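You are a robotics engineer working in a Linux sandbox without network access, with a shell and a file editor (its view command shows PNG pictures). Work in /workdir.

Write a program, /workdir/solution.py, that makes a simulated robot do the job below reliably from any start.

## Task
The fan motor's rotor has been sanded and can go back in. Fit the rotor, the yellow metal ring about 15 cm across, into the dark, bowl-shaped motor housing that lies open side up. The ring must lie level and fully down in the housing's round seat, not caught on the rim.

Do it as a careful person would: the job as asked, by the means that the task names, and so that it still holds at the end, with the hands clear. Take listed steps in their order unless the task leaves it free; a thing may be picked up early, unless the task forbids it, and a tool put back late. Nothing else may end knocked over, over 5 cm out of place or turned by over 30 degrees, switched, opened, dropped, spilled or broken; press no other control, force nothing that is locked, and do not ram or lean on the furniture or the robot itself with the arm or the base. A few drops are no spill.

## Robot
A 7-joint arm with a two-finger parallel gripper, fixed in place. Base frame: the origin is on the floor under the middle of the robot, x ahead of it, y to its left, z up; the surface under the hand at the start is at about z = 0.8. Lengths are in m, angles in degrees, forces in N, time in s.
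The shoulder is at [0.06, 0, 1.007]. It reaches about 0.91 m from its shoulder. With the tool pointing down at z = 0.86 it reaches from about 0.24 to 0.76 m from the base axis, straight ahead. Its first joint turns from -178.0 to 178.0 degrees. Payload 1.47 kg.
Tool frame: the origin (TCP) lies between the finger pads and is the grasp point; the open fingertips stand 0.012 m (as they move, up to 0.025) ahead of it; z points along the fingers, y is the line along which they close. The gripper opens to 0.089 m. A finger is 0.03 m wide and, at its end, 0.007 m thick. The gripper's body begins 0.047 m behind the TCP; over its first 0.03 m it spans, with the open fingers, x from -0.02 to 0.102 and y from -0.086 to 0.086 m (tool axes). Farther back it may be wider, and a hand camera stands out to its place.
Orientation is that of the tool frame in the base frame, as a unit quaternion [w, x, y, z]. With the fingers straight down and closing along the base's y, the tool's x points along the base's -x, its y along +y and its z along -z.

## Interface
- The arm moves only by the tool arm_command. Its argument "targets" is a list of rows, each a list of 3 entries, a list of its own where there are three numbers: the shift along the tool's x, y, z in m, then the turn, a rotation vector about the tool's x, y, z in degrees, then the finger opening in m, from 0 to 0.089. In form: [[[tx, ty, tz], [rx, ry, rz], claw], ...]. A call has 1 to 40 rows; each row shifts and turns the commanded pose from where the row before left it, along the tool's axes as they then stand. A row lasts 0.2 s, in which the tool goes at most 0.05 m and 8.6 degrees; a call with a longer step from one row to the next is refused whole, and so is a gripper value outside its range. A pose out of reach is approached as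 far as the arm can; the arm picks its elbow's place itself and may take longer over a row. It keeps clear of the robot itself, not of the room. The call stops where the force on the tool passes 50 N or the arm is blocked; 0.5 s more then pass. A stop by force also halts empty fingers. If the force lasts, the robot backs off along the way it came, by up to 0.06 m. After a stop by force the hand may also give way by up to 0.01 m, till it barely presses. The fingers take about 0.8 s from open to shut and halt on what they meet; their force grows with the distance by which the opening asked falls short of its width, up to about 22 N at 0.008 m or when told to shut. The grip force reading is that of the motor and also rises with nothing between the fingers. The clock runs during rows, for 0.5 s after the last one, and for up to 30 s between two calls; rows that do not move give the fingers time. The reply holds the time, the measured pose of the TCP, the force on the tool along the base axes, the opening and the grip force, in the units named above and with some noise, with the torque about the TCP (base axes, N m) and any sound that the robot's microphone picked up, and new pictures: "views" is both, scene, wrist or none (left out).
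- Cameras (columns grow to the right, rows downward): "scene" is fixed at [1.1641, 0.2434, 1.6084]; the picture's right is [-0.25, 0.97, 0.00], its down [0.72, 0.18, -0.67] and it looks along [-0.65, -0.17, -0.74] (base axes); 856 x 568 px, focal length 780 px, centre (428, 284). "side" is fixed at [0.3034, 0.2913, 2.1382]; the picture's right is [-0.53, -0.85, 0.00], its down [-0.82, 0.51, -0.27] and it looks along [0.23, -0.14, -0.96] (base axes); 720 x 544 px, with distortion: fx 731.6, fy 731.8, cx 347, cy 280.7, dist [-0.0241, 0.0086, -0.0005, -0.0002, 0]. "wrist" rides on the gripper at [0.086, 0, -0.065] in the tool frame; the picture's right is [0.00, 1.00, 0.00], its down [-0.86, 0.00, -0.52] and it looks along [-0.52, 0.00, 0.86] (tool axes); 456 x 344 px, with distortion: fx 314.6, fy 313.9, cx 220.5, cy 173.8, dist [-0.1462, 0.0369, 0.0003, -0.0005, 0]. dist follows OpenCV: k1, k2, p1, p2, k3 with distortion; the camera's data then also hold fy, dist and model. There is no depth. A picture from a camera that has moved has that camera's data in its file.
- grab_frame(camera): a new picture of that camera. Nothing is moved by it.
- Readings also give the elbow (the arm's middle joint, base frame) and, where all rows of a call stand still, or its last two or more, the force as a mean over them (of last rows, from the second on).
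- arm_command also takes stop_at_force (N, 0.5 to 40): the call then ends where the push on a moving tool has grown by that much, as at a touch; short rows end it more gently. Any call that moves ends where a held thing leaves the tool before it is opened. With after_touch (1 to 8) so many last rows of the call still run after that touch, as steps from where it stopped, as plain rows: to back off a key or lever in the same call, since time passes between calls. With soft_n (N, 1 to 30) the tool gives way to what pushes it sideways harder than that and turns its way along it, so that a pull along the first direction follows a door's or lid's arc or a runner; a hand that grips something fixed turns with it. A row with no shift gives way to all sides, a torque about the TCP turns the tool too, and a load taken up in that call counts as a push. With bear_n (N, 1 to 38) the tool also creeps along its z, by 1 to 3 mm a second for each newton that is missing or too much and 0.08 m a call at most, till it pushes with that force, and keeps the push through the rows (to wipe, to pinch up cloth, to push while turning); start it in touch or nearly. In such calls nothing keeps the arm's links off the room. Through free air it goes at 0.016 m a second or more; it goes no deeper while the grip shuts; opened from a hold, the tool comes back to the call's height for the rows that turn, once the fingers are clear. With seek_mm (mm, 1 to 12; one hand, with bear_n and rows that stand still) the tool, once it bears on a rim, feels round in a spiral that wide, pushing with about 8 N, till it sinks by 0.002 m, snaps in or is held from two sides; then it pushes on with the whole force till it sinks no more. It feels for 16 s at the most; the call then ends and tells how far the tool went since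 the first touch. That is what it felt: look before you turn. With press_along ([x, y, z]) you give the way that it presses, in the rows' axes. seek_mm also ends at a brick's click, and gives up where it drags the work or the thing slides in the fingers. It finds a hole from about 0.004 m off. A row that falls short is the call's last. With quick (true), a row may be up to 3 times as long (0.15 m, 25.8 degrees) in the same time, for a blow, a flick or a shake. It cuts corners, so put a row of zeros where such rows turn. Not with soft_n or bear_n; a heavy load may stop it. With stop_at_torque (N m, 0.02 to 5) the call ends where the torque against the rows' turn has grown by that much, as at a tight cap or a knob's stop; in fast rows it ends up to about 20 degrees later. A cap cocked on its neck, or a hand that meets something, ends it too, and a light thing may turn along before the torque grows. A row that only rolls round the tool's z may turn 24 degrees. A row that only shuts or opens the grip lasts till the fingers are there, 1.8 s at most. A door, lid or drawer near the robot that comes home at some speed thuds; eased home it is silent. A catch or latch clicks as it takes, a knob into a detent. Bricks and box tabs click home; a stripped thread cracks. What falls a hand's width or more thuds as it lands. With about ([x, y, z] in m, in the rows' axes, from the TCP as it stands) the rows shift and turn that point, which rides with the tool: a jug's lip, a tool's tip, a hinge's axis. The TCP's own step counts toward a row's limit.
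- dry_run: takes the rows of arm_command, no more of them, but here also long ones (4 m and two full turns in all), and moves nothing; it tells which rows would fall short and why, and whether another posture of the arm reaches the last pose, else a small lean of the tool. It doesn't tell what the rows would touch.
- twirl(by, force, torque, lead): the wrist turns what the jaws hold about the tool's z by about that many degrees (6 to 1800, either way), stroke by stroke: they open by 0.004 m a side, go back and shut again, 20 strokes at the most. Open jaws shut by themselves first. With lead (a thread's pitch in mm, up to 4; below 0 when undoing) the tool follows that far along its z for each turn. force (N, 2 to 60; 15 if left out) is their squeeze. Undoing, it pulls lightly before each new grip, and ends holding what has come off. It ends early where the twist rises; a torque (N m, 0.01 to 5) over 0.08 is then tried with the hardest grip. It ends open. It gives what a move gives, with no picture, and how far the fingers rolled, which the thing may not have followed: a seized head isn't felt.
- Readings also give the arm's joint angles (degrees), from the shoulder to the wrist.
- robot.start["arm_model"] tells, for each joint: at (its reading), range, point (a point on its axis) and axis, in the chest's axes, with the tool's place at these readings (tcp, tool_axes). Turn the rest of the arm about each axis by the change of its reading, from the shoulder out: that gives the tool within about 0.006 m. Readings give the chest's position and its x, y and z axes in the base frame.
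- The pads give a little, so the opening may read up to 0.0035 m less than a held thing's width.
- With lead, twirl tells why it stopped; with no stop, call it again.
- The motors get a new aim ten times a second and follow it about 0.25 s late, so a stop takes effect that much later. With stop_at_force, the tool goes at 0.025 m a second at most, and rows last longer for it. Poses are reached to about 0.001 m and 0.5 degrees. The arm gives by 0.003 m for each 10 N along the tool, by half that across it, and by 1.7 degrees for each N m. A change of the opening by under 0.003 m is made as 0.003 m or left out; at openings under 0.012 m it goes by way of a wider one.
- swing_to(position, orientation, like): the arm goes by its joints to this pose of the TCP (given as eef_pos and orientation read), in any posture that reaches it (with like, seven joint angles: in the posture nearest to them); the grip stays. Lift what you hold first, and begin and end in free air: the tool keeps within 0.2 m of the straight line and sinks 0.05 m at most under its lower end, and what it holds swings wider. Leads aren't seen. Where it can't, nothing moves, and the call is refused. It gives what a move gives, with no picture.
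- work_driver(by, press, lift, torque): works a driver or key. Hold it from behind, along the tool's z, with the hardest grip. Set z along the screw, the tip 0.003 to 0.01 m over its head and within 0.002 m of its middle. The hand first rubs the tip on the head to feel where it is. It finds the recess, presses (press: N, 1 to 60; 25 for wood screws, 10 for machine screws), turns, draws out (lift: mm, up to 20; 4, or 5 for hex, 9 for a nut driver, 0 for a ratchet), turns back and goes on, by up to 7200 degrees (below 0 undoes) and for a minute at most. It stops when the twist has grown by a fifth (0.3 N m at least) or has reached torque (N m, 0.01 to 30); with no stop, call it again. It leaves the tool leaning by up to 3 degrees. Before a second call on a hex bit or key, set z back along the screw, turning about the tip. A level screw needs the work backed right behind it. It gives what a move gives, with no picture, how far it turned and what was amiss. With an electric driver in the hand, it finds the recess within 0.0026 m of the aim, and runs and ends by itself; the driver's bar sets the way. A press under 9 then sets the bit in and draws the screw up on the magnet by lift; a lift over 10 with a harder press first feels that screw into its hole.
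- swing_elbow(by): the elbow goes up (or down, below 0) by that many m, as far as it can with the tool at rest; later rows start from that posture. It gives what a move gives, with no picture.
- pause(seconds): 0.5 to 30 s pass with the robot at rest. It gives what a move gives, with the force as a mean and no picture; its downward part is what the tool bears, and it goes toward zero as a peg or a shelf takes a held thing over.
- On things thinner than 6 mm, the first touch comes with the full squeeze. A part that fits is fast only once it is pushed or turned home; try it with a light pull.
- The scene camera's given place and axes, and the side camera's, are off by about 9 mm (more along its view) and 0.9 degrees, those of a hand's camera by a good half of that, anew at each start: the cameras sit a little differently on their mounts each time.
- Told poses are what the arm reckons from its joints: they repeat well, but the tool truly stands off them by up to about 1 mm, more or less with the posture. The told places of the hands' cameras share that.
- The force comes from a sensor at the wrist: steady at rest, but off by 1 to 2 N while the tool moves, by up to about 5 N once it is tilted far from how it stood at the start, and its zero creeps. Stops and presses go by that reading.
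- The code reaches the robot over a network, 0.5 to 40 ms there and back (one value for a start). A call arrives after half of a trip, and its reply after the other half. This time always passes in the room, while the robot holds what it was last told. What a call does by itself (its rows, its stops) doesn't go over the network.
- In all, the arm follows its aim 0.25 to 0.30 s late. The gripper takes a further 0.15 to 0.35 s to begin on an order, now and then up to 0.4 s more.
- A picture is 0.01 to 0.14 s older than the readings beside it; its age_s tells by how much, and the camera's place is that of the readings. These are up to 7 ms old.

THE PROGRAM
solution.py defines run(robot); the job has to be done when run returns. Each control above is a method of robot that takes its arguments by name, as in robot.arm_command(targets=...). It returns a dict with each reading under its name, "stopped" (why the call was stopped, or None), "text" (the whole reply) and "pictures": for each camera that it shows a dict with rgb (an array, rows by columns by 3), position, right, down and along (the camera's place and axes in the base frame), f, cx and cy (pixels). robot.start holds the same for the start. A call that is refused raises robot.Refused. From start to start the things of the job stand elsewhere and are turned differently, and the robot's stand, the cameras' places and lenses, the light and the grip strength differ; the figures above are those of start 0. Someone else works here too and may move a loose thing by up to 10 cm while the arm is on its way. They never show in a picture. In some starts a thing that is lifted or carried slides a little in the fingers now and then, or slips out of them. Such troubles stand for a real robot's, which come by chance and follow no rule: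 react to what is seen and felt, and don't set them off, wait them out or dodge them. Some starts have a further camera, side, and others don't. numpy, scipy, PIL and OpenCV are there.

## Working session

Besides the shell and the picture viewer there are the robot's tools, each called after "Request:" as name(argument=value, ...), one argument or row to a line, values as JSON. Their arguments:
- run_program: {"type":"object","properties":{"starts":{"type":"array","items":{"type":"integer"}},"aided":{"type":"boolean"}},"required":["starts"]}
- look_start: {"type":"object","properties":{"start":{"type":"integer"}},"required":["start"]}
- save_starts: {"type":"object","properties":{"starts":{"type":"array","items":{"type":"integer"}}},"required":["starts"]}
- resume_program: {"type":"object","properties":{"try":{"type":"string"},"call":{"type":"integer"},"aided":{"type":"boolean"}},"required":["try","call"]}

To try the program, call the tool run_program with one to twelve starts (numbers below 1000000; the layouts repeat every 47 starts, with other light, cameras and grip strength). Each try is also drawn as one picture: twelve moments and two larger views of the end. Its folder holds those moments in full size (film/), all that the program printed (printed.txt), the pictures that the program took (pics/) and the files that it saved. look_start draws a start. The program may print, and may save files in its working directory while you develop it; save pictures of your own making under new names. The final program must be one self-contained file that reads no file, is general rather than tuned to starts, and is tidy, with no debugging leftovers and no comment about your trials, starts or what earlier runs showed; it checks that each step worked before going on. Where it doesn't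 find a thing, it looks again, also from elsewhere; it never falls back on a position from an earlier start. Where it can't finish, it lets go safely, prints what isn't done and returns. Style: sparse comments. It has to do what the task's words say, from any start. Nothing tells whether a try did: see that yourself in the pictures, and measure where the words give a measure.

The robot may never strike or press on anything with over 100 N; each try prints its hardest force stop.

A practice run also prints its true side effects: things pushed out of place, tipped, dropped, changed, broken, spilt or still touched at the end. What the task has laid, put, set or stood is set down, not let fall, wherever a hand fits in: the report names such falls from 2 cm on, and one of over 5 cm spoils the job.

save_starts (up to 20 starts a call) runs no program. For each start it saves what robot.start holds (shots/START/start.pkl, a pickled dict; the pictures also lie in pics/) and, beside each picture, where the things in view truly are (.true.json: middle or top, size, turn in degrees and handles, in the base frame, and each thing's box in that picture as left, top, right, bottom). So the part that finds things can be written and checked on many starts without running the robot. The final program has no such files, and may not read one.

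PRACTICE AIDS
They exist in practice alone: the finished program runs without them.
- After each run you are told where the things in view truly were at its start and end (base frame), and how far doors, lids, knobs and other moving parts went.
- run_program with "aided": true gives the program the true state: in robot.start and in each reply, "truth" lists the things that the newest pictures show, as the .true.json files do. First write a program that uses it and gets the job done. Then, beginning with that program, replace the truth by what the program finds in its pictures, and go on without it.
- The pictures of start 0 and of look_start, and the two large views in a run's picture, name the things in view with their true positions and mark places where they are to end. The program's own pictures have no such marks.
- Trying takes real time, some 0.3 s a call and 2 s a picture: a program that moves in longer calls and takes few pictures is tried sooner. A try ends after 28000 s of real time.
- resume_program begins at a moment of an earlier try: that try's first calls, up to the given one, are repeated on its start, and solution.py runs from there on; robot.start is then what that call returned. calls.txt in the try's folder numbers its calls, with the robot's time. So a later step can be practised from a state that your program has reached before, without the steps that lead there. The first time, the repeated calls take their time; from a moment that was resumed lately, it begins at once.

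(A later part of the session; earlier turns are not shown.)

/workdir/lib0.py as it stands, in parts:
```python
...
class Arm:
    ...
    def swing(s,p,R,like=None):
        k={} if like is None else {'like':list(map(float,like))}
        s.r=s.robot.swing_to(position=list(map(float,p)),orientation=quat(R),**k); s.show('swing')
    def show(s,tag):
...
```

Request:
run_program(
  starts=[3,6,9,12,15,18,21,24,27,30],
  aided=true,
)

```text
start 3: the program ran to its end; ended at 72 s after 32 calls; force stops 0; side effects: rotor is still touched; picture: runs/006_start3/film.png
truly, at the start (base frame, m): rotor ring middle [0.787, -0.049, 0.815], turned 90.0 degrees; rotor seat of the housing top [0.576, 0.338, 0.828], turned 90.0 degrees; steel pipe stand middle [0.576, 0.025, 0.953], turned 90.0 degrees
truly, at the end (base frame, m): rotor ring middle [0.381, 0.068, 0.854], turned 135.0 degrees; rotor seat of the housing top [0.576, 0.338, 0.828], turned 90.0 degrees; steel pipe stand middle [0.575, 0.025, 0.953], turned 90.0 degrees; old dusting brush middle [0.58, -0.205, 0.806], turned 52.0 degrees; black taped joint middle [0.665, 0.097, 0.809], turned 75.0 degrees; knotted cable stub middle [0.568, -0.265, 0.804], turned 90.0 degrees; white wire curl middle [0.681, 0.104, 0.804], turned 90.0 degrees; red combination pliers middle [0.693, 0.117, 0.81], turned -58.0 degrees; jaw of the red combination pliers middle [0.699, 0.134, 0.81], turned to 0.0 degrees (shut 0.0, open 32.0); capacitor lead middle [0.61, -0.268, 0.806]; torn cardboard scrap middle [0.748, 0.094, 0.805], turned 90.0 degrees; torn foil wrapper middle [0.716, -0.191, 0.813], its own corners [[0.757, -0.204, 0.82], [0.733, -0.153, 0.806], [0.676, -0.18, 0.804], [0.7, -0.231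, 0.816]], 100% lying open; dark motor housing middle [0.576, 0.338, 0.827], turned 90.0 degrees; old ball bearing middle [0.576, 0.338, 0.816], turned 90.0 degrees; old silver capacitor middle [0.619, -0.31, 0.813], turned 21.0 degrees; brown wire offcut middle [0.774, 0.046, 0.804], turned 90.0 degrees
truly, parts that move: jaw of the old red pliers turns from 0 (shut) to 32 (open) degrees: 0 at the start, 0 to 0 on the way, 0 at the end; jaw of the red combination pliers turns from 0 (shut) to 32 (open) degrees: 0 at the start, 0 to 0 on the way, 0 at the end

start 6: the program ran to its end; ended at 71 s after 32 calls; force stops 0; side effects: rotor is still touched; picture: runs/006_start6/film.png
truly, at the start (base frame, m): rotor ring middle [0.787, -0.049, 0.815], turned 90.0 degrees; rotor seat of the housing top [0.576, 0.338, 0.828], turned 90.0 degrees; steel pipe stand middle [0.576, 0.025, 0.953], turned 90.0 degrees; old dusting brush middle [0.58, -0.205, 0.806], turned 52.0 degrees; knotted cable stub middle [0.568, -0.265, 0.804], turned 90.0 degrees; tangled white offcut middle [0.605, -0.246, 0.801], turned 90.0 degrees; yellow wire offcut middle [0.59, -0.262, 0.801], turned 90.0 degrees; capacitor lead middle [0.61, -0.268, 0.806]; capacitor lead middle [0.617, -0.265, 0.805]; old silver capacitor middle [0.619, -0.31, 0.813], turned 21.0 degrees; torn foil wrapper middle [0.716, -0.191, 0.813], its own corners [[0.757, -0.204, 0.82], [0.733, -0.153, 0.806], [0.676, -0.18, 0.804], [0.7, -0.231, 0.816]], 100% lying open; black taped joint middle [0.665, 0.097, 0.809], turned 75.0 degrees; small hub screw middle [0.756, -0.287, 0.863], turned 90.0 degrees; slotted blade screw middle [0.755, -0.208, 0.817], turned 90.0 degrees; white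 wire curl middle [0.681, 0.104, 0.804], turned 90.0 degrees; slotted blade screw middle [0.695, -0.334, 0.817], turned 90.0 degrees
truly, at the end (base frame, m): rotor ring middle [0.382, 0.068, 0.856], turned 135.0 degrees; rotor seat of the housing top [0.576, 0.338, 0.828], turned 90.0 degrees; steel pipe stand middle [0.576, 0.025, 0.953], turned 90.0 degrees; old dusting brush middle [0.58, -0.205, 0.806], turned 52.0 degrees; black taped joint middle [0.665, 0.097, 0.809], turned 75.0 degrees; knotted cable stub middle [0.568, -0.265, 0.804], turned 90.0 degrees; white wire curl middle [0.681, 0.104, 0.804], turned 90.0 degrees; red combination pliers middle [0.693, 0.117, 0.81], turned -58.0 degrees; tangled white offcut middle [0.605, -0.246, 0.801], turned 90.0 degrees; yellow wire offcut middle [0.59, -0.262, 0.801], turned 90.0 degrees; jaw of the red combination pliers middle [0.699, 0.134, 0.81], turned to 0.0 degrees (shut 0.0, open 32.0); capacitor lead middle [0.61, -0.268, 0.806]; capacitor lead middle [0.617, -0.265, 0.805]; torn cardboard scrap middle [0.748, 0.094, 0.805], turned 90.0 degrees; torn foil wrapper middle [0.716, -0.191, 0.813], its own corners [[0.757, -0.204, 0.82], [0.733, -0.153, 0.806], [0.676, -0.18, 0.804], [0.7, -0.231, 0.816]], 100% lying open; dark motor housing middle [0.576, 0.338, 0.827], turned 90.0 degrees
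truly, parts that move: jaw of the old red pliers turns from 0 (shut) to 32 (open) degrees: 0 at the start, 0 to 0 on the way, 0 at the end; jaw of the red combination pliers turns from 0 (shut) to 32 (open) degrees: 0 at the start, 0 to 0 on the way, 0 at the end

start 9: the program ran to its end; ended at 72 s after 32 calls; force stops 0; side effects: none; picture: runs/006_start9/film.png
truly, at the start (base frame, m): rotor ring middle [0.787, -0.049, 0.815], turned 90.0 degrees; rotor seat of the housing top [0.576, 0.338, 0.828], turned 90.0 degrees; steel pipe stand middle [0.576, 0.025, 0.953], turned 90.0 degrees; dark motor housing middle [0.576, 0.338, 0.827], turned 90.0 degrees; old ball bearing middle [0.576, 0.338, 0.816], turned 90.0 degrees; red nozzle cap middle [0.726, 0.285, 0.939], turned 90.0 degrees
truly, at the end (base frame, m): rotor ring middle [0.379, -0.027, 0.812], turned 136.0 degrees; rotor seat of the housing top [0.576, 0.338, 0.828], turned 90.0 degrees; steel pipe stand middle [0.576, 0.025, 0.953], turned 90.0 degrees; old dusting brush middle [0.58, -0.205, 0.806], turned 52.0 degrees; black taped joint middle [0.665, 0.097, 0.809], turned 75.0 degrees; knotted cable stub middle [0.568, -0.265, 0.804], turned 90.0 degrees; white wire curl middle [0.681, 0.104, 0.804], turned 90.0 degrees; red combination pliers middle [0.693, 0.117, 0.81], turned -58.0 degrees; tangled white offcut middle [0.605, -0.246, 0.801], turned 90.0 degrees; yellow wire offcut middle [0.59, -0.262, 0.801], turned 90.0 degrees; jaw of the red combination pliers middle [0.699, 0.134, 0.81], turned to -0.0 degrees (shut 0.0, open 32.0); capacitor lead middle [0.61, -0.268, 0.806]; capacitor lead middle [0.617, -0.265, 0.805]; torn cardboard scrap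 middle [0.748, 0.094, 0.805], turned 90.0 degrees; torn foil wrapper middle [0.716, -0.191, 0.813], its own corners [[0.757, -0.204, 0.82], [0.733, -0.153, 0.806], [0.676, -0.18, 0.804], [0.7, -0.231, 0.816]], 100% lying open; dark motor housing middle [0.576, 0.338, 0.827], turned 90.0 degrees
truly, parts that move: jaw of the old red pliers turns from 0 (shut) to 32 (open) degrees: 0 at the start, 0 to 0 on the way, 0 at the end; jaw of the red combination pliers turns from 0 (shut) to 32 (open) degrees: -0 at the start, -0 to -0 on the way, -0 at the end

start 12: the program ran to its end; ended at 69 s after 32 calls; force stops 0; side effects: none; picture: runs/006_start12/film.png
truly, at the start (base frame, m): rotor ring middle [0.787, -0.049, 0.815], turned 90.0 degrees; rotor seat of the housing top [0.576, 0.338, 0.828], turned 90.0 degrees; dark motor housing middle [0.576, 0.338, 0.827], turned 90.0 degrees; old ball bearing middle [0.576, 0.338, 0.816], turned 90.0 degrees; red nozzle cap middle [0.726, 0.285, 0.939], turned 90.0 degrees; tan oil bottle middle [0.726, 0.285, 0.859], turned 90.0 degrees; steel pipe stand middle [0.576, 0.025, 0.953], turned 90.0 degrees; blue rag middle [0.34, 0.71, 0.801], its own corners [[0.459, 0.617, 0.801], [0.435, 0.823, 0.801], [0.228, 0.795, 0.801], [0.253, 0.595, 0.802]], 96% lying open; red combination pliers middle [0.693, 0.117, 0.81], turned -58.0 degrees; black taped joint middle [0.665, 0.097, 0.809], turned 75.0 degrees
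truly, at the end (base frame, m): rotor ring middle [0.787, -0.048, 0.815], turned 91.0 degrees; rotor seat of the housing top [0.576, 0.338, 0.828], turned 90.0 degrees; steel pipe stand middle [0.576, 0.025, 0.953], turned 90.0 degrees; old dusting brush middle [0.58, -0.205, 0.806], turned 52.0 degrees; black taped joint middle [0.665, 0.097, 0.809], turned 75.0 degrees; knotted cable stub middle [0.568, -0.265, 0.804], turned 90.0 degrees; red combination pliers middle [0.693, 0.117, 0.81], turned -58.0 degrees; yellow wire offcut middle [0.59, -0.262, 0.801], turned 90.0 degrees; jaw of the red combination pliers middle [0.699, 0.134, 0.81], turned to 0.0 degrees (shut 0.0, open 32.0); capacitor lead middle [0.61, -0.268, 0.806]; capacitor lead middle [0.617, -0.265, 0.805]; torn cardboard scrap middle [0.748, 0.094, 0.805], turned 90.0 degrees; torn foil wrapper middle [0.716, -0.191, 0.813], its own corners [[0.757, -0.204, 0.82], [0.733, -0.153, 0.806], [0.676, -0.18, 0.804], [0.7, -0.231, 0.816]], 100% lying open; dark motor housing middle [0.576, 0.338, 0.827], turned 90.0 degrees; old ball bearing middle [0.576, 0.338, 0.816], turned 90.0 degrees; old silver capacitor middle [0.619, -0.31, 0.813], turned 21.0 degrees
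truly, parts that move: jaw of the old red pliers turns from 0 (shut) to 32 (open) degrees: 0 at the start, 0 to 0 on the way, -0 at the end; jaw of the red combination pliers turns from 0 (shut) to 32 (open) degrees: 0 at the start, 0 to 0 on the way, 0 at the end

start 15: the program ran to its end; ended at 72 s after 32 calls; force stops 0; side effects: rotor is still touched; picture: runs/006_start15/film.png
truly, at the start (base frame, m): rotor ring middle [0.787, -0.049, 0.815], turned 90.0 degrees; rotor seat of the housing top [0.576, 0.338, 0.828], turned 90.0 degrees; steel pipe stand middle [0.576, 0.025, 0.953], turned 90.0 degrees; old dusting brush middle [0.58, -0.205, 0.806], turned 52.0 degrees; knotted cable stub middle [0.568, -0.265, 0.804], turned 90.0 degrees; tangled white offcut middle [0.605, -0.246, 0.801], turned 90.0 degrees; yellow wire offcut middle [0.59, -0.262, 0.801], turned 90.0 degrees; capacitor lead middle [0.61, -0.268, 0.806]; capacitor lead middle [0.617, -0.265, 0.805]; old silver capacitor middle [0.619, -0.31, 0.813], turned 21.0 degrees; torn foil wrapper middle [0.716, -0.191, 0.813], its own corners [[0.757, -0.204, 0.82], [0.733, -0.153, 0.806], [0.676, -0.18, 0.804], [0.7, -0.231, 0.816]], 100% lying open; small hub screw middle [0.756, -0.287, 0.863], turned 90.0 degrees; black taped joint middle [0.665, 0.097, 0.809], turned 75.0 degrees; slotted blade screw middle [0.755, -0.208, 0.817], turned 90.0 degrees; slotted blade screw middle [0.695, -0.334, 0.817], turned 90.0 degrees; thin green wire middle [0.599, -0.403, 0.801]
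truly, at the end (base frame, m): rotor ring middle [0.381, 0.067, 0.857], turned 135.0 degrees; rotor seat of the housing top [0.576, 0.338, 0.828], turned 90.0 degrees; steel pipe stand middle [0.575, 0.025, 0.953], turned 90.0 degrees; old dusting brush middle [0.58, -0.205, 0.806], turned 52.0 degrees; black taped joint middle [0.665, 0.097, 0.809], turned 75.0 degrees; knotted cable stub middle [0.568, -0.265, 0.804], turned 90.0 degrees; white wire curl middle [0.681, 0.104, 0.804], turned 90.0 degrees; red combination pliers middle [0.693, 0.117, 0.81], turned -58.0 degrees; tangled white offcut middle [0.605, -0.246, 0.801], turned 90.0 degrees; yellow wire offcut middle [0.59, -0.262, 0.801], turned 90.0 degrees; jaw of the red combination pliers middle [0.699, 0.134, 0.81], turned to 0.0 degrees (shut 0.0, open 32.0); capacitor lead middle [0.61, -0.268, 0.806]; capacitor lead middle [0.617, -0.265, 0.805]; torn cardboard scrap middle [0.748, 0.094, 0.805], turned 90.0 degrees; torn foil wrapper middle [0.716, -0.191, 0.813], its own corners [[0.757, -0.204, 0.82], [0.733, -0.153, 0.806], [0.676, -0.18, 0.804], [0.7, -0.231, 0.816]], 100% lying open; dark motor housing middle [0.576, 0.338, 0.827], turned 90.0 degrees
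truly, parts that move: jaw of the old red pliers turns from 0 (shut) to 32 (open) degrees: 0 at the start, 0 to 0 on the way, 0 at the end; jaw of the red combination pliers turns from 0 (shut) to 32 (open) degrees: 0 at the start, 0 to 0 on the way, 0 at the end

start 18: the program ran to its end; ended at 69 s after 32 calls; force stops 0; side effects: none; picture: runs/006_start18/film.png
truly, at the start (base frame, m): rotor ring middle [0.787, -0.049, 0.815], turned 90.0 degrees; rotor seat of the housing top [0.576, 0.338, 0.828], turned 90.0 degrees; steel pipe stand middle [0.576, 0.025, 0.953], turned 90.0 degrees; black taped joint middle [0.665, 0.097, 0.809], turned 75.0 degrees; old dusting brush middle [0.58, -0.205, 0.806], turned 52.0 degrees; white wire curl middle [0.681, 0.104, 0.804], turned 90.0 degrees; red combination pliers middle [0.693, 0.117, 0.81], turned -58.0 degrees; jaw of the red combination pliers middle [0.699, 0.134, 0.81], turned to -0.0 degrees (shut 0.0, open 32.0); knotted cable stub middle [0.568, -0.265, 0.804], turned 90.0 degrees; tangled white offcut middle [0.605, -0.246, 0.801], turned 90.0 degrees; yellow wire offcut middle [0.59, -0.262, 0.801], turned 90.0 degrees; dark motor housing middle [0.576, 0.338, 0.827], turned 90.0 degrees; old ball bearing middle [0.576, 0.338, 0.816], turned 90.0 degrees; capacitor lead middle [0.61, -0.268, 0.806]; torn cardboard scrap middle [0.748, 0.094, 0.805], turned 90.0 degrees; capacitor lead middle [0.617, -0.265, 0.805]
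truly, at the end (base frame, m): rotor ring middle [0.757, -0.055, 0.815], turned 91.0 degrees; rotor seat of the housing top [0.576, 0.338, 0.828], turned 90.0 degrees; steel pipe stand middle [0.575, 0.025, 0.953], turned 90.0 degrees; old dusting brush middle [0.58, -0.205, 0.806], turned 52.0 degrees; black taped joint middle [0.665, 0.097, 0.809], turned 75.0 degrees; knotted cable stub middle [0.568, -0.265, 0.804], turned 90.0 degrees; white wire curl middle [0.681, 0.104, 0.804], turned 90.0 degrees; red combination pliers middle [0.693, 0.117, 0.81], turned -58.0 degrees; tangled white offcut middle [0.605, -0.246, 0.801], turned 90.0 degrees; yellow wire offcut middle [0.59, -0.262, 0.801], turned 90.0 degrees; jaw of the red combination pliers middle [0.699, 0.134, 0.81], turned to 0.0 degrees (shut 0.0, open 32.0); capacitor lead middle [0.61, -0.268, 0.806]; capacitor lead middle [0.617, -0.265, 0.805]; torn cardboard scrap middle [0.748, 0.094, 0.805], turned 90.0 degrees; torn foil wrapper middle [0.716, -0.191, 0.813], its own corners [[0.757, -0.204, 0.82], [0.733, -0.153, 0.806], [0.676, -0.18, 0.804], [0.7, -0.231, 0.816]], 100% lying open; dark motor housing middle [0.576, 0.338, 0.827], turned 90.0 degrees
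truly, parts that move: jaw of the red combination pliers turns from 0 (shut) to 32 (open) degrees: -0 at the start, -0 to -0 on the way, 0 at the end; jaw of the old red pliers turns from 0 (shut) to 32 (open) degrees: 0 at the start, 0 to 0 on the way, 0 at the end

start 21: the program ran to its end; ended at 72 s after 32 calls; force stops 0; side effects: none; picture: runs/006_start21/film.png
truly, at the start (base frame, m): rotor ring middle [0.787, -0.049, 0.815], turned 90.0 degrees; rotor seat of the housing top [0.576, 0.338, 0.828], turned 90.0 degrees; steel pipe stand middle [0.576, 0.025, 0.953], turned 90.0 degrees; old dusting brush middle [0.58, -0.205, 0.806], turned 52.0 degrees; knotted cable stub middle [0.568, -0.265, 0.804], turned 90.0 degrees; tangled white offcut middle [0.605, -0.246, 0.801], turned 90.0 degrees; yellow wire offcut middle [0.59, -0.262, 0.801], turned 90.0 degrees; black taped joint middle [0.665, 0.097, 0.809], turned 75.0 degrees; capacitor lead middle [0.61, -0.268, 0.806]; capacitor lead middle [0.617, -0.265, 0.805]; torn foil wrapper middle [0.716, -0.191, 0.813], its own corners [[0.757, -0.204, 0.82], [0.733, -0.153, 0.806], [0.676, -0.18, 0.804], [0.7, -0.231, 0.816]], 100% lying open; red combination pliers middle [0.693, 0.117, 0.81], turned -58.0 degrees; old silver capacitor middle [0.619, -0.31, 0.813], turned 21.0 degrees; jaw of the red combination pliers middle [0.699, 0.134, 0.81], turned to -0.0 degrees (shut 0.0, open 32.0); slotted blade screw middle [0.755, -0.208, 0.817], turned 90.0 degrees; torn cardboard scrap middle [0.748, 0.094, 0.805], turned 90.0 degrees
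truly, at the end (base frame, m): rotor ring middle [0.391, 0.052, 0.812], turned 131.0 degrees; rotor seat of the housing top [0.576, 0.338, 0.828], turned 90.0 degrees; steel pipe stand middle [0.576, 0.025, 0.953], turned 90.0 degrees; old dusting brush middle [0.58, -0.205, 0.806], turned 52.0 degrees; black taped joint middle [0.665, 0.097, 0.809], turned 75.0 degrees; knotted cable stub middle [0.568, -0.265, 0.804], turned 90.0 degrees; red combination pliers middle [0.693, 0.117, 0.81], turned -58.0 degrees; yellow wire offcut middle [0.59, -0.262, 0.801], turned 90.0 degrees; jaw of the red combination pliers middle [0.699, 0.134, 0.81], turned to 0.0 degrees (shut 0.0, open 32.0); capacitor lead middle [0.61, -0.268, 0.806]; capacitor lead middle [0.617, -0.265, 0.805]; torn cardboard scrap middle [0.748, 0.094, 0.805], turned 90.0 degrees; torn foil wrapper middle [0.716, -0.191, 0.813], its own corners [[0.757, -0.204, 0.82], [0.733, -0.153, 0.806], [0.676, -0.18, 0.804], [0.7, -0.231, 0.816]], 100% lying open; dark motor housing middle [0.576, 0.338, 0.827], turned 90.0 degrees; old ball bearing middle [0.576, 0.338, 0.816], turned 90.0 degrees; old silver capacitor middle [0.619, -0.31, 0.813], turned 21.0 degrees
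truly, parts that move: jaw of the red combination pliers turns from 0 (shut) to 32 (open) degrees: -0 at the start, -0 to -0 on the way, 0 at the end; jaw of the old red pliers turns from 0 (shut) to 32 (open) degrees: 0 at the start, 0 to 0 on the way, 0 at the end

start 24: the program ran to its end; ended at 71 s after 32 calls; force stops 0; side effects: none; picture: runs/006_start24/film.png
truly, at the start (base frame, m): rotor ring middle [0.787, -0.049, 0.815], turned 90.0 degrees; rotor seat of the housing top [0.576, 0.338, 0.828], turned 90.0 degrees; dark motor housing middle [0.576, 0.338, 0.827], turned 90.0 degrees; old ball bearing middle [0.576, 0.338, 0.816], turned 90.0 degrees; red nozzle cap middle [0.726, 0.285, 0.939], turned 90.0 degrees; tan oil bottle middle [0.726, 0.285, 0.859], turned 90.0 degrees; steel pipe stand middle [0.576, 0.025, 0.953], turned 90.0 degrees; blue rag middle [0.341, 0.71, 0.801], its own corners [[0.459, 0.616, 0.801], [0.436, 0.822, 0.801], [0.228, 0.795, 0.801], [0.253, 0.595, 0.802]], 96% lying open
truly, at the end (base frame, m): rotor ring middle [0.787, -0.049, 0.815], turned 90.0 degrees; rotor seat of the housing top [0.576, 0.338, 0.828], turned 90.0 degrees; steel pipe stand middle [0.576, 0.025, 0.953], turned 90.0 degrees; old dusting brush middle [0.58, -0.205, 0.806], turned 52.0 degrees; black taped joint middle [0.665, 0.097, 0.809], turned 75.0 degrees; knotted cable stub middle [0.568, -0.265, 0.804], turned 90.0 degrees; white wire curl middle [0.681, 0.104, 0.804], turned 90.0 degrees; red combination pliers middle [0.693, 0.116, 0.81], turned -58.0 degrees; tangled white offcut middle [0.605, -0.246, 0.801], turned 90.0 degrees; yellow wire offcut middle [0.59, -0.262, 0.801], turned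 90.0 degrees; jaw of the red combination pliers middle [0.699, 0.134, 0.81], turned to -0.0 degrees (shut 0.0, open 32.0); capacitor lead middle [0.61, -0.268, 0.806]; capacitor lead middle [0.617, -0.265, 0.805]; torn cardboard scrap middle [0.748, 0.094, 0.805], turned 90.0 degrees; torn foil wrapper middle [0.716, -0.192, 0.813], its own corners [[0.757, -0.204, 0.82], [0.733, -0.153, 0.806], [0.676, -0.18, 0.804], [0.7, -0.231, 0.816]], 100% lying open; dark motor housing middle [0.576, 0.338, 0.827], turned 90.0 degrees
truly, parts that move: jaw of the old red pliers turns from 0 (shut) to 32 (open) degrees: 0 at the start, 0 to 0 on the way, 0 at the end; jaw of the red combination pliers turns from 0 (shut) to 32 (open) degrees: -0 at the start, -0 to -0 on the way, -0 at the end

start 27: the program ran to its end; ended at 72 s after 32 calls; force stops 0; side effects: rotor is still touched; picture: runs/006_start27/film.png
truly, at the start (base frame, m): rotor ring middle [0.787, -0.049, 0.815], turned 90.0 degrees; rotor seat of the housing top [0.576, 0.338, 0.828], turned 90.0 degrees; steel pipe stand middle [0.576, 0.025, 0.953], turned 90.0 degrees; old dusting brush middle [0.58, -0.205, 0.806], turned 52.0 degrees; knotted cable stub middle [0.568, -0.265, 0.804], turned 90.0 degrees; tangled white offcut middle [0.605, -0.246, 0.801], turned 90.0 degrees; black taped joint middle [0.665, 0.097, 0.809], turned 75.0 degrees; yellow wire offcut middle [0.59, -0.262, 0.801], turned 90.0 degrees; capacitor lead middle [0.61, -0.268, 0.806]; capacitor lead middle [0.617, -0.265, 0.805]; white wire curl middle [0.681, 0.104, 0.804], turned 90.0 degrees; red combination pliers middle [0.693, 0.116, 0.81], turned -58.0 degrees; torn foil wrapper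 middle [0.716, -0.192, 0.813], its own corners [[0.757, -0.204, 0.82], [0.733, -0.153, 0.806], [0.676, -0.18, 0.804], [0.7, -0.231, 0.816]], 100% lying open
truly, at the end (base frame, m): rotor ring middle [0.379, 0.068, 0.854], turned 135.0 degrees; rotor seat of the housing top [0.576, 0.338, 0.828], turned 90.0 degrees; steel pipe stand middle [0.576, 0.025, 0.953], turned 90.0 degrees; old dusting brush middle [0.58, -0.205, 0.806], turned 52.0 degrees; black taped joint middle [0.665, 0.097, 0.809], turned 75.0 degrees; knotted cable stub middle [0.568, -0.265, 0.804], turned 90.0 degrees; white wire curl middle [0.681, 0.104, 0.804], turned 90.0 degrees; red combination pliers middle [0.693, 0.116, 0.81], turned -58.0 degrees; tangled white offcut middle [0.605, -0.246, 0.801], turned 90.0 degrees; yellow wire offcut middle [0.59, -0.262, 0.801], turned 90.0 degrees; jaw of the red combination pliers middle [0.699, 0.134, 0.81], turned to 0.0 degrees (shut 0.0, open 32.0); capacitor lead middle [0.61, -0.268, 0.806]; capacitor lead middle [0.617, -0.265, 0.805]; torn cardboard scrap middle [0.748, 0.094, 0.805], turned 90.0 degrees; torn foil wrapper middle [0.716, -0.192, 0.813], its own corners [[0.757, -0.204, 0.82], [0.733, -0.153, 0.806], [0.676, -0.18, 0.804], [0.7, -0.231, 0.816]], 100% lying open; dark motor housing middle [0.576, 0.338, 0.827], turned 90.0 degrees
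truly, parts that move: jaw of the old red pliers turns from 0 (shut) to 32 (open) degrees: 0 at the start, 0 to 0 on the way, 0 at the end; jaw of the red combination pliers turns from 0 (shut) to 32 (open) degrees: 0 at the start, 0 to 0 on the way, 0 at the end

start 30: the program ran to its end; ended at 73 s after 32 calls; force stops 0; side effects: rotor is still touched; picture: runs/006_start30/film.png
truly, at the start (base frame, m): rotor ring middle [0.787, -0.049, 0.815], turned 90.0 degrees; rotor seat of the housing top [0.576, 0.338, 0.828], turned 90.0 degrees; old dusting brush middle [0.58, -0.205, 0.806], turned 52.0 degrees; knotted cable stub middle [0.568, -0.265, 0.804], turned 90.0 degrees; steel pipe stand middle [0.576, 0.025, 0.953], turned 90.0 degrees; yellow wire offcut middle [0.59, -0.262, 0.801], turned 90.0 degrees; tangled white offcut middle [0.605, -0.246, 0.801], turned 90.0 degrees; capacitor lead middle [0.61, -0.268, 0.806]; capacitor lead middle [0.617, -0.265, 0.805]; old silver capacitor middle [0.619, -0.311, 0.813], turned 21.0 degrees; thin green wire middle [0.599, -0.404, 0.801]; torn foil wrapper middle [0.716, -0.192, 0.813], its own corners [[0.757, -0.204, 0.82], [0.733, -0.153, 0.806], [0.676, -0.18, 0.804], [0.7, -0.231, 0.816]], 100% lying open; slotted blade screw middle [0.695, -0.334, 0.817], turned 90.0 degrees; bent green wire middle [0.616, -0.426, 0.801]; slotted blade screw middle [0.713, -0.361, 0.817], turned 90.0 degrees; slotted blade screw middle [0.755, -0.209, 0.817], turned 90.0 degrees
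truly, at the end (base frame, m): rotor ring middle [0.381, 0.068, 0.856], turned 135.0 degrees; rotor seat of the housing top [0.576, 0.338, 0.828], turned 90.0 degrees; steel pipe stand middle [0.576, 0.025, 0.953], turned 90.0 degrees; old dusting brush middle [0.58, -0.205, 0.806], turned 52.0 degrees; black taped joint middle [0.665, 0.097, 0.809], turned 75.0 degrees; knotted cable stub middle [0.568, -0.265, 0.804], turned 90.0 degrees; white wire curl middle [0.681, 0.104, 0.804], turned 90.0 degrees; red combination pliers middle [0.693, 0.116, 0.81], turned -58.0 degrees; yellow wire offcut middle [0.59, -0.262, 0.801], turned 90.0 degrees; jaw of the red combination pliers middle [0.699, 0.134, 0.81], turned to 0.0 degrees (shut 0.0, open 32.0); capacitor lead middle [0.61, -0.268, 0.806]; capacitor lead middle [0.617, -0.265, 0.805]; torn cardboard scrap middle [0.748, 0.094, 0.805], turned 90.0 degrees; torn foil wrapper middle [0.716, -0.192, 0.813], its own corners [[0.757, -0.204, 0.82], [0.733, -0.153, 0.806], [0.676, -0.18, 0.804], [0.7, -0.231, 0.816]], 100% lying open; dark motor housing middle [0.576, 0.338, 0.827], turned 90.0 degrees; old ball bearing middle [0.576, 0.338, 0.816], turned 90.0 degrees
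truly, parts that move: jaw of the old red pliers turns from 0 (shut) to 32 (open) degrees: 0 at the start, 0 to 0 on the way, 0 at the end; jaw of the red combination pliers turns from 0 (shut) to 32 (open) degrees: 0 at the start, 0 to 0 on the way, 0 at the end
```

```bash
cd /workdir/runs; for d in 006_*; do echo $d; cat $d/out.txt; done
```

```text
006_start12
[ 0.787 -0.049  0.   ]
shut w14.7 f26.7 t0 | lift w0.0 f21.7 t0 STOP | carry w0.0 f21.4 t0 | carry w0.0 f22.4 t0 | wait w0.0 f21.2 t0 | carry w0.0 f22.1 t0 | carry w0.0 f21.7 t0 | -12 w0.0 f22.6 t0 | -40 w0.0 f21.0 t0 | carry w0.0 f21.7 t0 | carry w0.0 f21.9 t0 | 0 w0.0 f22.5 t0 | jolt0.005 w0.0 f22.3 t0 | jolt0.01 w0.0 f22.2 t0 | jolt0.02 w0.0 f22.2 t0 | jolt0.03 w0.0 f22.3 t0 | 
006_start15
[ 0.787 -0.049  0.   ]
shut w14.7 f27.8 t0 | lift w14.7 f27.8 t1 | carry w14.7 f28.0 t1 | carry w14.7 f27.9 t1 | wait w14.7 f27.2 t1 | carry w14.7 f28.2 t1 | carry w14.7 f27.7 t1 | -12 w14.7 f27.5 t14 | -40 w14.7 f28.0 t41 | carry w14.7 f28.3 t41 | carry w14.7 f28.0 t41 | 0 w14.7 f28.1 t2 | jolt0.005 w14.7 f28.2 t1 | jolt0.01 w14.7 f27.6 t1 | jolt0.02 w14.7 f27.6 t1 | jolt0.03 w14.7 f27.6 t1 | 
006_start18
[ 0.787 -0.049  0.   ]
shut w14.7 f27.9 t0 | lift w14.7 f28.1 t1 | carry w0.0 f21.0 t0 STOP | carry w0.0 f20.9 t0 | wait w0.0 f20.9 t0 | carry w0.0 f21.7 t0 | carry w0.0 f21.3 t0 | -12 w0.0 f20.9 t0 | -40 w0.0 f21.5 t0 | carry w0.0 f21.2 t0 | carry w0.0 f21.1 t0 | 0 w0.0 f21.3 t0 | jolt0.005 w0.0 f20.9 t0 | jolt0.01 w0.0 f21.2 t0 | jolt0.02 w0.0 f20.8 t0 | jolt0.03 w0.0 f21.1 t0 | 
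006_start21
[ 0.787 -0.049  0.   ]
shut w14.8 f28.5 t0 | lift w14.8 f27.1 t1 | carry w14.8 f27.8 t1 | carry w0.0 f20.3 t0 STOP | wait w0.0 f20.2 t0 | carry w0.0 f19.9 t0 | carry w0.0 f19.6 t0 | -12 w0.0 f19.9 t0 | -40 w0.0 f20.3 t0 | carry w0.0 f19.5 t0 | carry w0.0 f20.1 t0 | 0 w0.0 f19.8 t0 | jolt0.005 w0.0 f20.4 t0 | jolt0.01 w0.0 f19.9 t0 | jolt0.02 w0.0 f20.0 t0 | jolt0.03 w0.0 f20.0 t0 | 
006_start24
[ 0.787 -0.049  0.   ]
shut w14.8 f27.6 t0 | lift w0.0 f22.6 t0 STOP | carry w0.0 f22.7 t0 | carry w0.0 f22.6 t0 | wait w0.0 f22.9 t0 | carry w0.0 f22.8 t0 | carry w0.0 f22.6 t0 | -12 w0.0 f23.1 t0 | -40 w0.0 f22.2 t0 | carry w0.0 f22.2 t0 | carry w0.0 f23.1 t0 | 0 w0.0 f22.8 t0 | jolt0.005 w0.0 f22.4 t0 | jolt0.01 w0.0 f22.5 t0 | jolt0.02 w0.0 f22.7 t0 | jolt0.03 w0.0 f22.0 t0 | 
006_start27
[ 0.787 -0.049  0.   ]
shut w14.8 f28.4 t0 | lift w14.8 f28.4 t2 | carry w14.8 f27.9 t1 | carry w14.8 f28.4 t1 | wait w14.8 f28.0 t1 | carry w14.8 f28.0 t1 | carry w14.8 f28.3 t2 | -12 w14.8 f28.1 t13 | -40 w14.8 f27.7 t41 | carry w14.8 f27.4 t41 | carry w14.8 f27.8 t41 | 0 w14.8 f27.6 t2 | jolt0.005 w14.8 f27.4 t1 | jolt0.01 w14.8 f28.2 t1 | jolt0.02 w14.8 f28.1 t1 | jolt0.03 w14.8 f27.8 t2 | 
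006_start3
[ 0.787 -0.049  0.   ]
shut w14.9 f22.5 t0 | lift w14.9 f23.1 t1 | carry w14.9 f22.7 t2 | carry w14.9 f23.0 t1 | wait w14.9 f23.1 t1 | carry w14.9 f23.0 t2 | carry w14.9 f22.8 t1 | -12 w14.9 f22.6 t14 | -40 w14.9 f22.5 t41 | carry w14.9 f23.3 t42 | carry w14.9 f22.4 t42 | 0 w14.9 f23.7 t2 | jolt0.005 w14.9 f23.0 t1 | jolt0.01 w14.9 f22.4 t2 | jolt0.02 w14.9 f23.2 t2 | jolt0.03 w15.1 f22.8 t2 | 
006_start30
[ 0.787 -0.049  0.   ]
shut w14.8 f28.7 t0 | lift w14.8 f27.5 t1 | carry w14.8 f27.9 t1 | carry w14.8 f28.0 t1 | wait w14.8 f27.6 t2 | carry w14.8 f27.6 t1 | carry w14.8 f27.8 t2 | -12 w14.8 f28.1 t13 | -40 w14.8 f27.7 t41 | carry w14.8 f27.7 t42 | carry w14.8 f28.2 t41 | 0 w14.8 f28.2 t1 | jolt0.005 w14.8 f27.5 t2 | jolt0.01 w14.8 f27.9 t1 | jolt0.02 w14.8 f28.2 t2 | jolt0.03 w14.8 f27.9 t1 | 
006_start6
[ 0.787 -0.049  0.   ]
shut w14.8 f22.8 t0 | lift w14.8 f22.6 t1 | carry w14.8 f22.9 t1 | carry w14.8 f23.0 t1 | wait w14.8 f23.2 t2 | carry w14.8 f23.0 t2 | carry w14.8 f22.7 t1 | -12 w14.8 f22.8 t13 | -40 w14.8 f23.0 t42 | carry w14.8 f22.9 t42 | carry w14.8 f23.0 t42 | 0 w14.8 f22.8 t2 | jolt0.005 w14.8 f22.7 t2 | jolt0.01 w14.8 f22.3 t2 | jolt0.02 w14.8 f23.0 t2 | jolt0.03 w14.8 f22.7 t1 | 
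006_start9
[ 0.787 -0.049  0.   ]
shut w14.8 f21.1 t0 | lift w14.8 f21.2 t2 | carry w14.8 f20.6 t2 | carry w17.6 f21.0 t14 | wait w17.6 f20.7 t14 | carry w17.6 f21.1 t14 | carry w17.2 f21.1 t14 | -12 w18.4 f21.4 t32 | -40 w18.4 f20.8 t60 | carry w0.0 f17.5 t0 STOP | carry w0.0 f17.3 t0 | 0 w0.0 f17.0 t0 | jolt0.005 w0.0 f17.2 t0 | jolt0.01 w0.0 f17.4 t0 | jolt0.02 w0.0 f17.4 t0 | jolt0.03 w0.0 f17.5 t0 | 
```

```bash
cd /workdir/runs; for s in 12 24 18 21 15; do echo == $s; sed -n 8,15p 006_start$s/calls.txt | cut -c1-150; done; ls 006_start12/film
```

```text
== 12
8 13.3 s arm_command
9 16.7 s arm_command
10 17.8 s arm_command
11 20.3 s arm_command
12 20.4 s grab_frame
13 26.5 s arm_command
14 30.5 s arm_command
15 41.0 s pause
== 24
8 13.9 s arm_command
9 17.4 s arm_command
10 19.5 s arm_command
11 22.4 s arm_command
12 22.4 s grab_frame
13 28.6 s arm_command
14 32.5 s arm_command
15 43.1 s pause
== 18
8 13.3 s arm_command
9 16.7 s arm_command
10 18.5 s arm_command
11 21.4 s arm_command
12 21.4 s grab_frame
13 23.7 s arm_command
14 30.5 s arm_command
15 41.0 s pause
== 21
8 14.6 s arm_command
9 18.2 s arm_command
10 19.5 s arm_command
11 23.3 s arm_command
12 23.3 s grab_frame
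13 29.4 s arm_command
14 33.1 s arm_command
15 43.6 s pause
== 15
8 15.8 s arm_command
9 19.2 s arm_command
10 20.3 s arm_command
11 23.3 s arm_command
12 23.3 s grab_frame
13 29.5 s arm_command
14 33.4 s arm_command
15 44.0 s pause
00_0s.png
01_5s.png
02_11s.png
03_17s.png
04_27s.png
05_41s.png
06_41s.png
07_48s.png
08_54s.png
09_60s.png
10_65s.png
11_69s.png
```

```bash
mkdir -p /workdir/parts; cd /workdir; cat > parts/a_head.py <<'E'
"""Fits the rotor ring into the seat of the fan motor's housing."""
import cv2
import numpy as np
from scipy.ndimage import gaussian_filter1d, map_coordinates
from scipy.optimize import least_squares
from scipy.spatial.transform import Rotation

UP = np.array([0.0, 0.0, 1.0])
BENCH = 0.80

# The rotor is a steel core with a narrower yellow band on either face.
RING_R, RING_WALL_R, RING_HALF, CORE_HALF = 0.075, 0.068, 0.012, 0.007
BAND_IN, BAND_OUT = 0.064, 0.0725
HOUSING_R, HOUSING_H, FLANGE_H, LIP_R, SEAT_DEPTH = 0.098, 0.055, 0.007, 0.0783, 0.027
POST_R, POST_HEAD_R, POST_FOOT_R, POST_H = 0.014, 0.023, 0.037, 0.303

TIP = 0.025
OPEN, AJAR = 0.089, 0.03


class Setback(Exception):
    """A step did not work."""


def unit(v):
    return v / np.maximum(np.linalg.norm(v, axis=-1, keepdims=True), 1e-9)


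def dot(a, b):
    return np.sum(a * b, axis=-1)


def turn(vector):
    return Rotation.from_rotvec(vector).as_matrix()


def heading(angle):
    return np.stack([np.cos(angle), np.sin(angle), np.zeros_like(angle)], axis=-1)


def around(count):
    return heading(np.arange(count) * 2 * np.pi / count)


def wrap(angle):
    return (angle + np.pi) % (2 * np.pi) - np.pi


def arc(a, b):
    """Rotation vector of the shortest turn from direction a to direction b."""
    axis = np.cross(a, b)
    return unit(axis) * np.arctan2(np.linalg.norm(axis), a @ b)


def tilt(normal):
    return np.degrees(np.linalg.norm(arc(UP, normal)))


def apart(a, b):
    return np.linalg.norm((a - b)[..., :2], axis=-1)


E
cat > parts/b_view.py <<'E'
class View:
    """A picture with its camera."""

    def __init__(self, picture):
        log = np.log(cv2.GaussianBlur(picture["rgb"].astype(np.float32), (0, 0), 0.7) + 12)
        red, green, blue = np.moveaxis(log, -1, 0)
        self.light = log.max(axis=-1)
        self.yellow = green - blue - 1.5 * np.abs(red - green - 0.05)
        self.position = np.array(picture["position"], float)
        self.axes = np.array([picture[k] for k in ("right", "down", "along")], float)
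        self.focal = picture["f"], picture.get("fy", picture["f"])
        self.centre = picture["cx"], picture["cy"]
        self.dist = picture.get("dist", np.zeros(5))
        self.mount = np.zeros(6)

    def eye(self):
        return self.position + self.mount[:3] @ self.axes

    def project(self, points):
        c = (points - self.eye()) @ (self.axes.T @ turn(self.mount[3:]))
        depth = np.maximum(c[..., 2], 1e-3)
        x, y = c[..., 0] / depth, c[..., 1] / depth
        k1, k2, p1, p2, k3 = self.dist
        r2 = np.minimum(x * x + y * y, 1.5)
        scale = 1 + r2 * (k1 + r2 * (k2 + r2 * k3))
        u = x * scale + 2 * p1 * x * y + p2 * (r2 + 2 * x * x)
        v = y * scale + 2 * p2 * x * y + p1 * (r2 + 2 * y * y)
        return np.stack([u, v], axis=-1) * self.focal + self.centre

    def at(self, image, points):
        return sample(image, self.project(points))


def sample(image, pixels):
    return map_coordinates(image, [pixels[..., 1], pixels[..., 0]], order=1, cval=np.nan)


def grid(middle, half, step, z):
    ticks = np.arange(-half, half, step)
    x, y = np.meshgrid(middle[0] + ticks, middle[1] + ticks, indexing="ij")
    return np.stack([x, y, np.full_like(x, z)], axis=-1)


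def best_of(places, score):
    index = np.unravel_index(np.argmax(score), score.shape)
    return places[index], score[index]


def vote(contrast, full):
    return np.nan_to_num(np.clip(contrast / full, -0.5, 1))


def search_circle(view, image, z, contrast, middle, half, step):
    """Best place for a level circle; contrast judges one spoke from its values by radius."""
    pad = int(0.12 / step)
    places = grid(middle, half + 0.12, step, z)
    plan = view.at(image, places)
    size = len(plan) - 2 * pad
    score = 0
    for spoke in around(36):
        def value(radius):
            i, j = pad + np.round(spoke[:2] * radius / step).astype(int)
            return plan[i:i + size, j:j + size]
        score = score + contrast(value) / 36
    return best_of(places[pad:-pad, pad:-pad], score)


def search_ring(view, z, middle=(0, 0), half=1.0):
    def contrast(value):
        return vote(value(RING_WALL_R) - np.maximum(value(0.054), value(0.083)), 0.25)
    top, score = search_circle(view, view.yellow, z + RING_HALF, contrast, middle, half, 0.0025)
    return top - RING_HALF * UP, score


def search_housing(view, middle=(0, 0), half=1.0):
    def contrast(value):
        return vote(value(HOUSING_R + 0.008) - np.maximum(value(HOUSING_R - 0.006), value(0.083)), 0.5)
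    return search_circle(view, view.light, BENCH + HOUSING_H, contrast, middle, half, 0.0025)


def search_post(views, middle=(0, 0), half=0.9, step=0.005):
    """Best place for the pipe stand: a dark upright shaft with a head, on a round foot."""
    places = grid(middle, half, step, BENCH)
    score = 0
    for view in views:
        away = unit((places - view.eye()) * [1, 1, 0])
        side = np.cross(UP, away)

        def edge(point, way, radius):
            return (view.at(view.light, point + way * (radius + 0.006))
                    - view.at(view.light, point + way * (radius - 0.006)))

        levels = [(z, POST_R) for z in np.linspace(0.05, 0.23, 8)] + [(POST_H - 0.02, POST_HEAD_R)] * 2
        for z, radius in levels:
            point = places + z * UP
            score = score + 0.06 * vote(np.minimum(edge(point, side, radius), edge(point, -side, radius)), 0.4)
        for angle in np.radians(np.linspace(-120, 120, 8)):
            way = np.sin(angle) * side - np.cos(angle) * away
            score = score + 0.05 * vote(edge(places + 0.006 * UP, way, POST_FOOT_R), 0.4)
    return best_of(places, score / len(views))


E
cat > t_coarse.py <<'E'
import pickle,json,glob,os,time,sys
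exec(open('parts/a_head.py').read()+open('parts/b_view.py').read())
res=[]
for s in sorted(int(x) for x in os.listdir('shots')):
    d=pickle.load(open(f'shots/{s}/start.pkl','rb'))
    T={t['name']:t for t in json.load(open(f'shots/{s}/pics/000_scene.true.json'))['things']}
    C=np.array(T['rotor ring']['centre']); H=np.array(T['rotor seat of the housing']['top'])
    P=H+turn(UP*np.radians(T['rotor ring']['yaw']-90))@[0,-0.313,0]
    for c in ('scene','side'):
        if c not in d['pictures']: continue
        v=View(d['pictures'][c]); t=time.time()
        o=[search_ring(v,0.814),search_housing(v),search_post([v])]
        row=[x for (p,sc),t_ in zip(o,(C,H,P)) for x in (apart(p,t_)*1e3,sc)]
        res.append(row)
        if max(row[::2])>40 or min(row[1::2])<0.6: print(s,c,np.round(row,2))
print(time.time()-t); print(np.round(np.percentile(res,[0,10,50,90,100],axis=0),2))
E
python3 t_coarse.py
```

```text
1 side [6.02 1.   7.5  0.67 6.   0.58]
2 scene [10.    1.   12.04  0.47 15.52  0.8 ]
2 side [ 12.35   1.    24.62   0.66 135.21   0.57]
4 scene [ 19.1    1.   338.63   0.41  20.88   0.94]
4 side [15.69  1.   12.35  0.77 13.45  0.51]
5 side [ 17.03   1.    16.01   0.6  221.     0.57]
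6 side [  9.62   1.     8.06   0.77 119.5    0.53]
7 scene [17.07  1.   22.14  0.52 21.59  0.96]
7 side [ 9.22  1.    5.7   0.77 39.82  0.52]
8 scene [26.58  1.   22.36  0.6  30.02  0.85]
11 side [ 9.01  1.   10.55  0.68 28.65  0.59]
12 scene [5.   1.   6.52 0.59 6.4  0.64]
12 side [ 7.07  1.   21.51  0.72  7.81  0.52]
13 scene [18.74  1.   74.09  0.39 24.41  0.96]
14 scene [42.95  0.95 26.58  0.61 50.16  0.72]
14 side [  9.55   1.    10.12   0.79 309.48   0.46]
16 side [ 8.73  1.   10.55  0.72 11.66  0.52]
17 side [ 7.5   1.    8.73  0.71 11.66  0.47]
18 scene [20.4   1.    4.03  0.57 11.66  0.61]
19 side [13.46  1.   19.14  0.68 71.28  0.64]
23 scene [32.02  1.   68.02  0.6  40.01  0.95]
25 side [  8.14   1.    17.36   0.67 128.22   0.58]
26 scene [  5.     1.   322.98   0.39   4.     0.81]
28 scene [ 6.02  0.72  4.03  0.56 14.87  0.84]
29 side [  6.71   1.     4.03   0.77 230.26   0.62]
30 side [22.61  1.   42.09  0.69 20.52  0.67]
31 scene [10.31  1.   26.83  0.59 11.66  0.76]
31 side [13.46  1.    9.49  0.66 15.03  0.58]
32 side [ 8.06  1.    8.51  0.75 21.59  0.55]
33 scene [24.42  1.   17.46  0.59 30.02  0.55]
0.8367283344268799
[[  1.58   0.72   1.12   0.39   1.     0.46]
 [  5.07   1.     6.55   0.59   6.04   0.55]
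 [ 10.31   1.    16.07   0.69  15.03   0.74]
 [ 24.67   1.    27.94   0.85  49.15   0.88]
 [ 42.95   1.   338.63   0.89 309.48   1.  ]]
```

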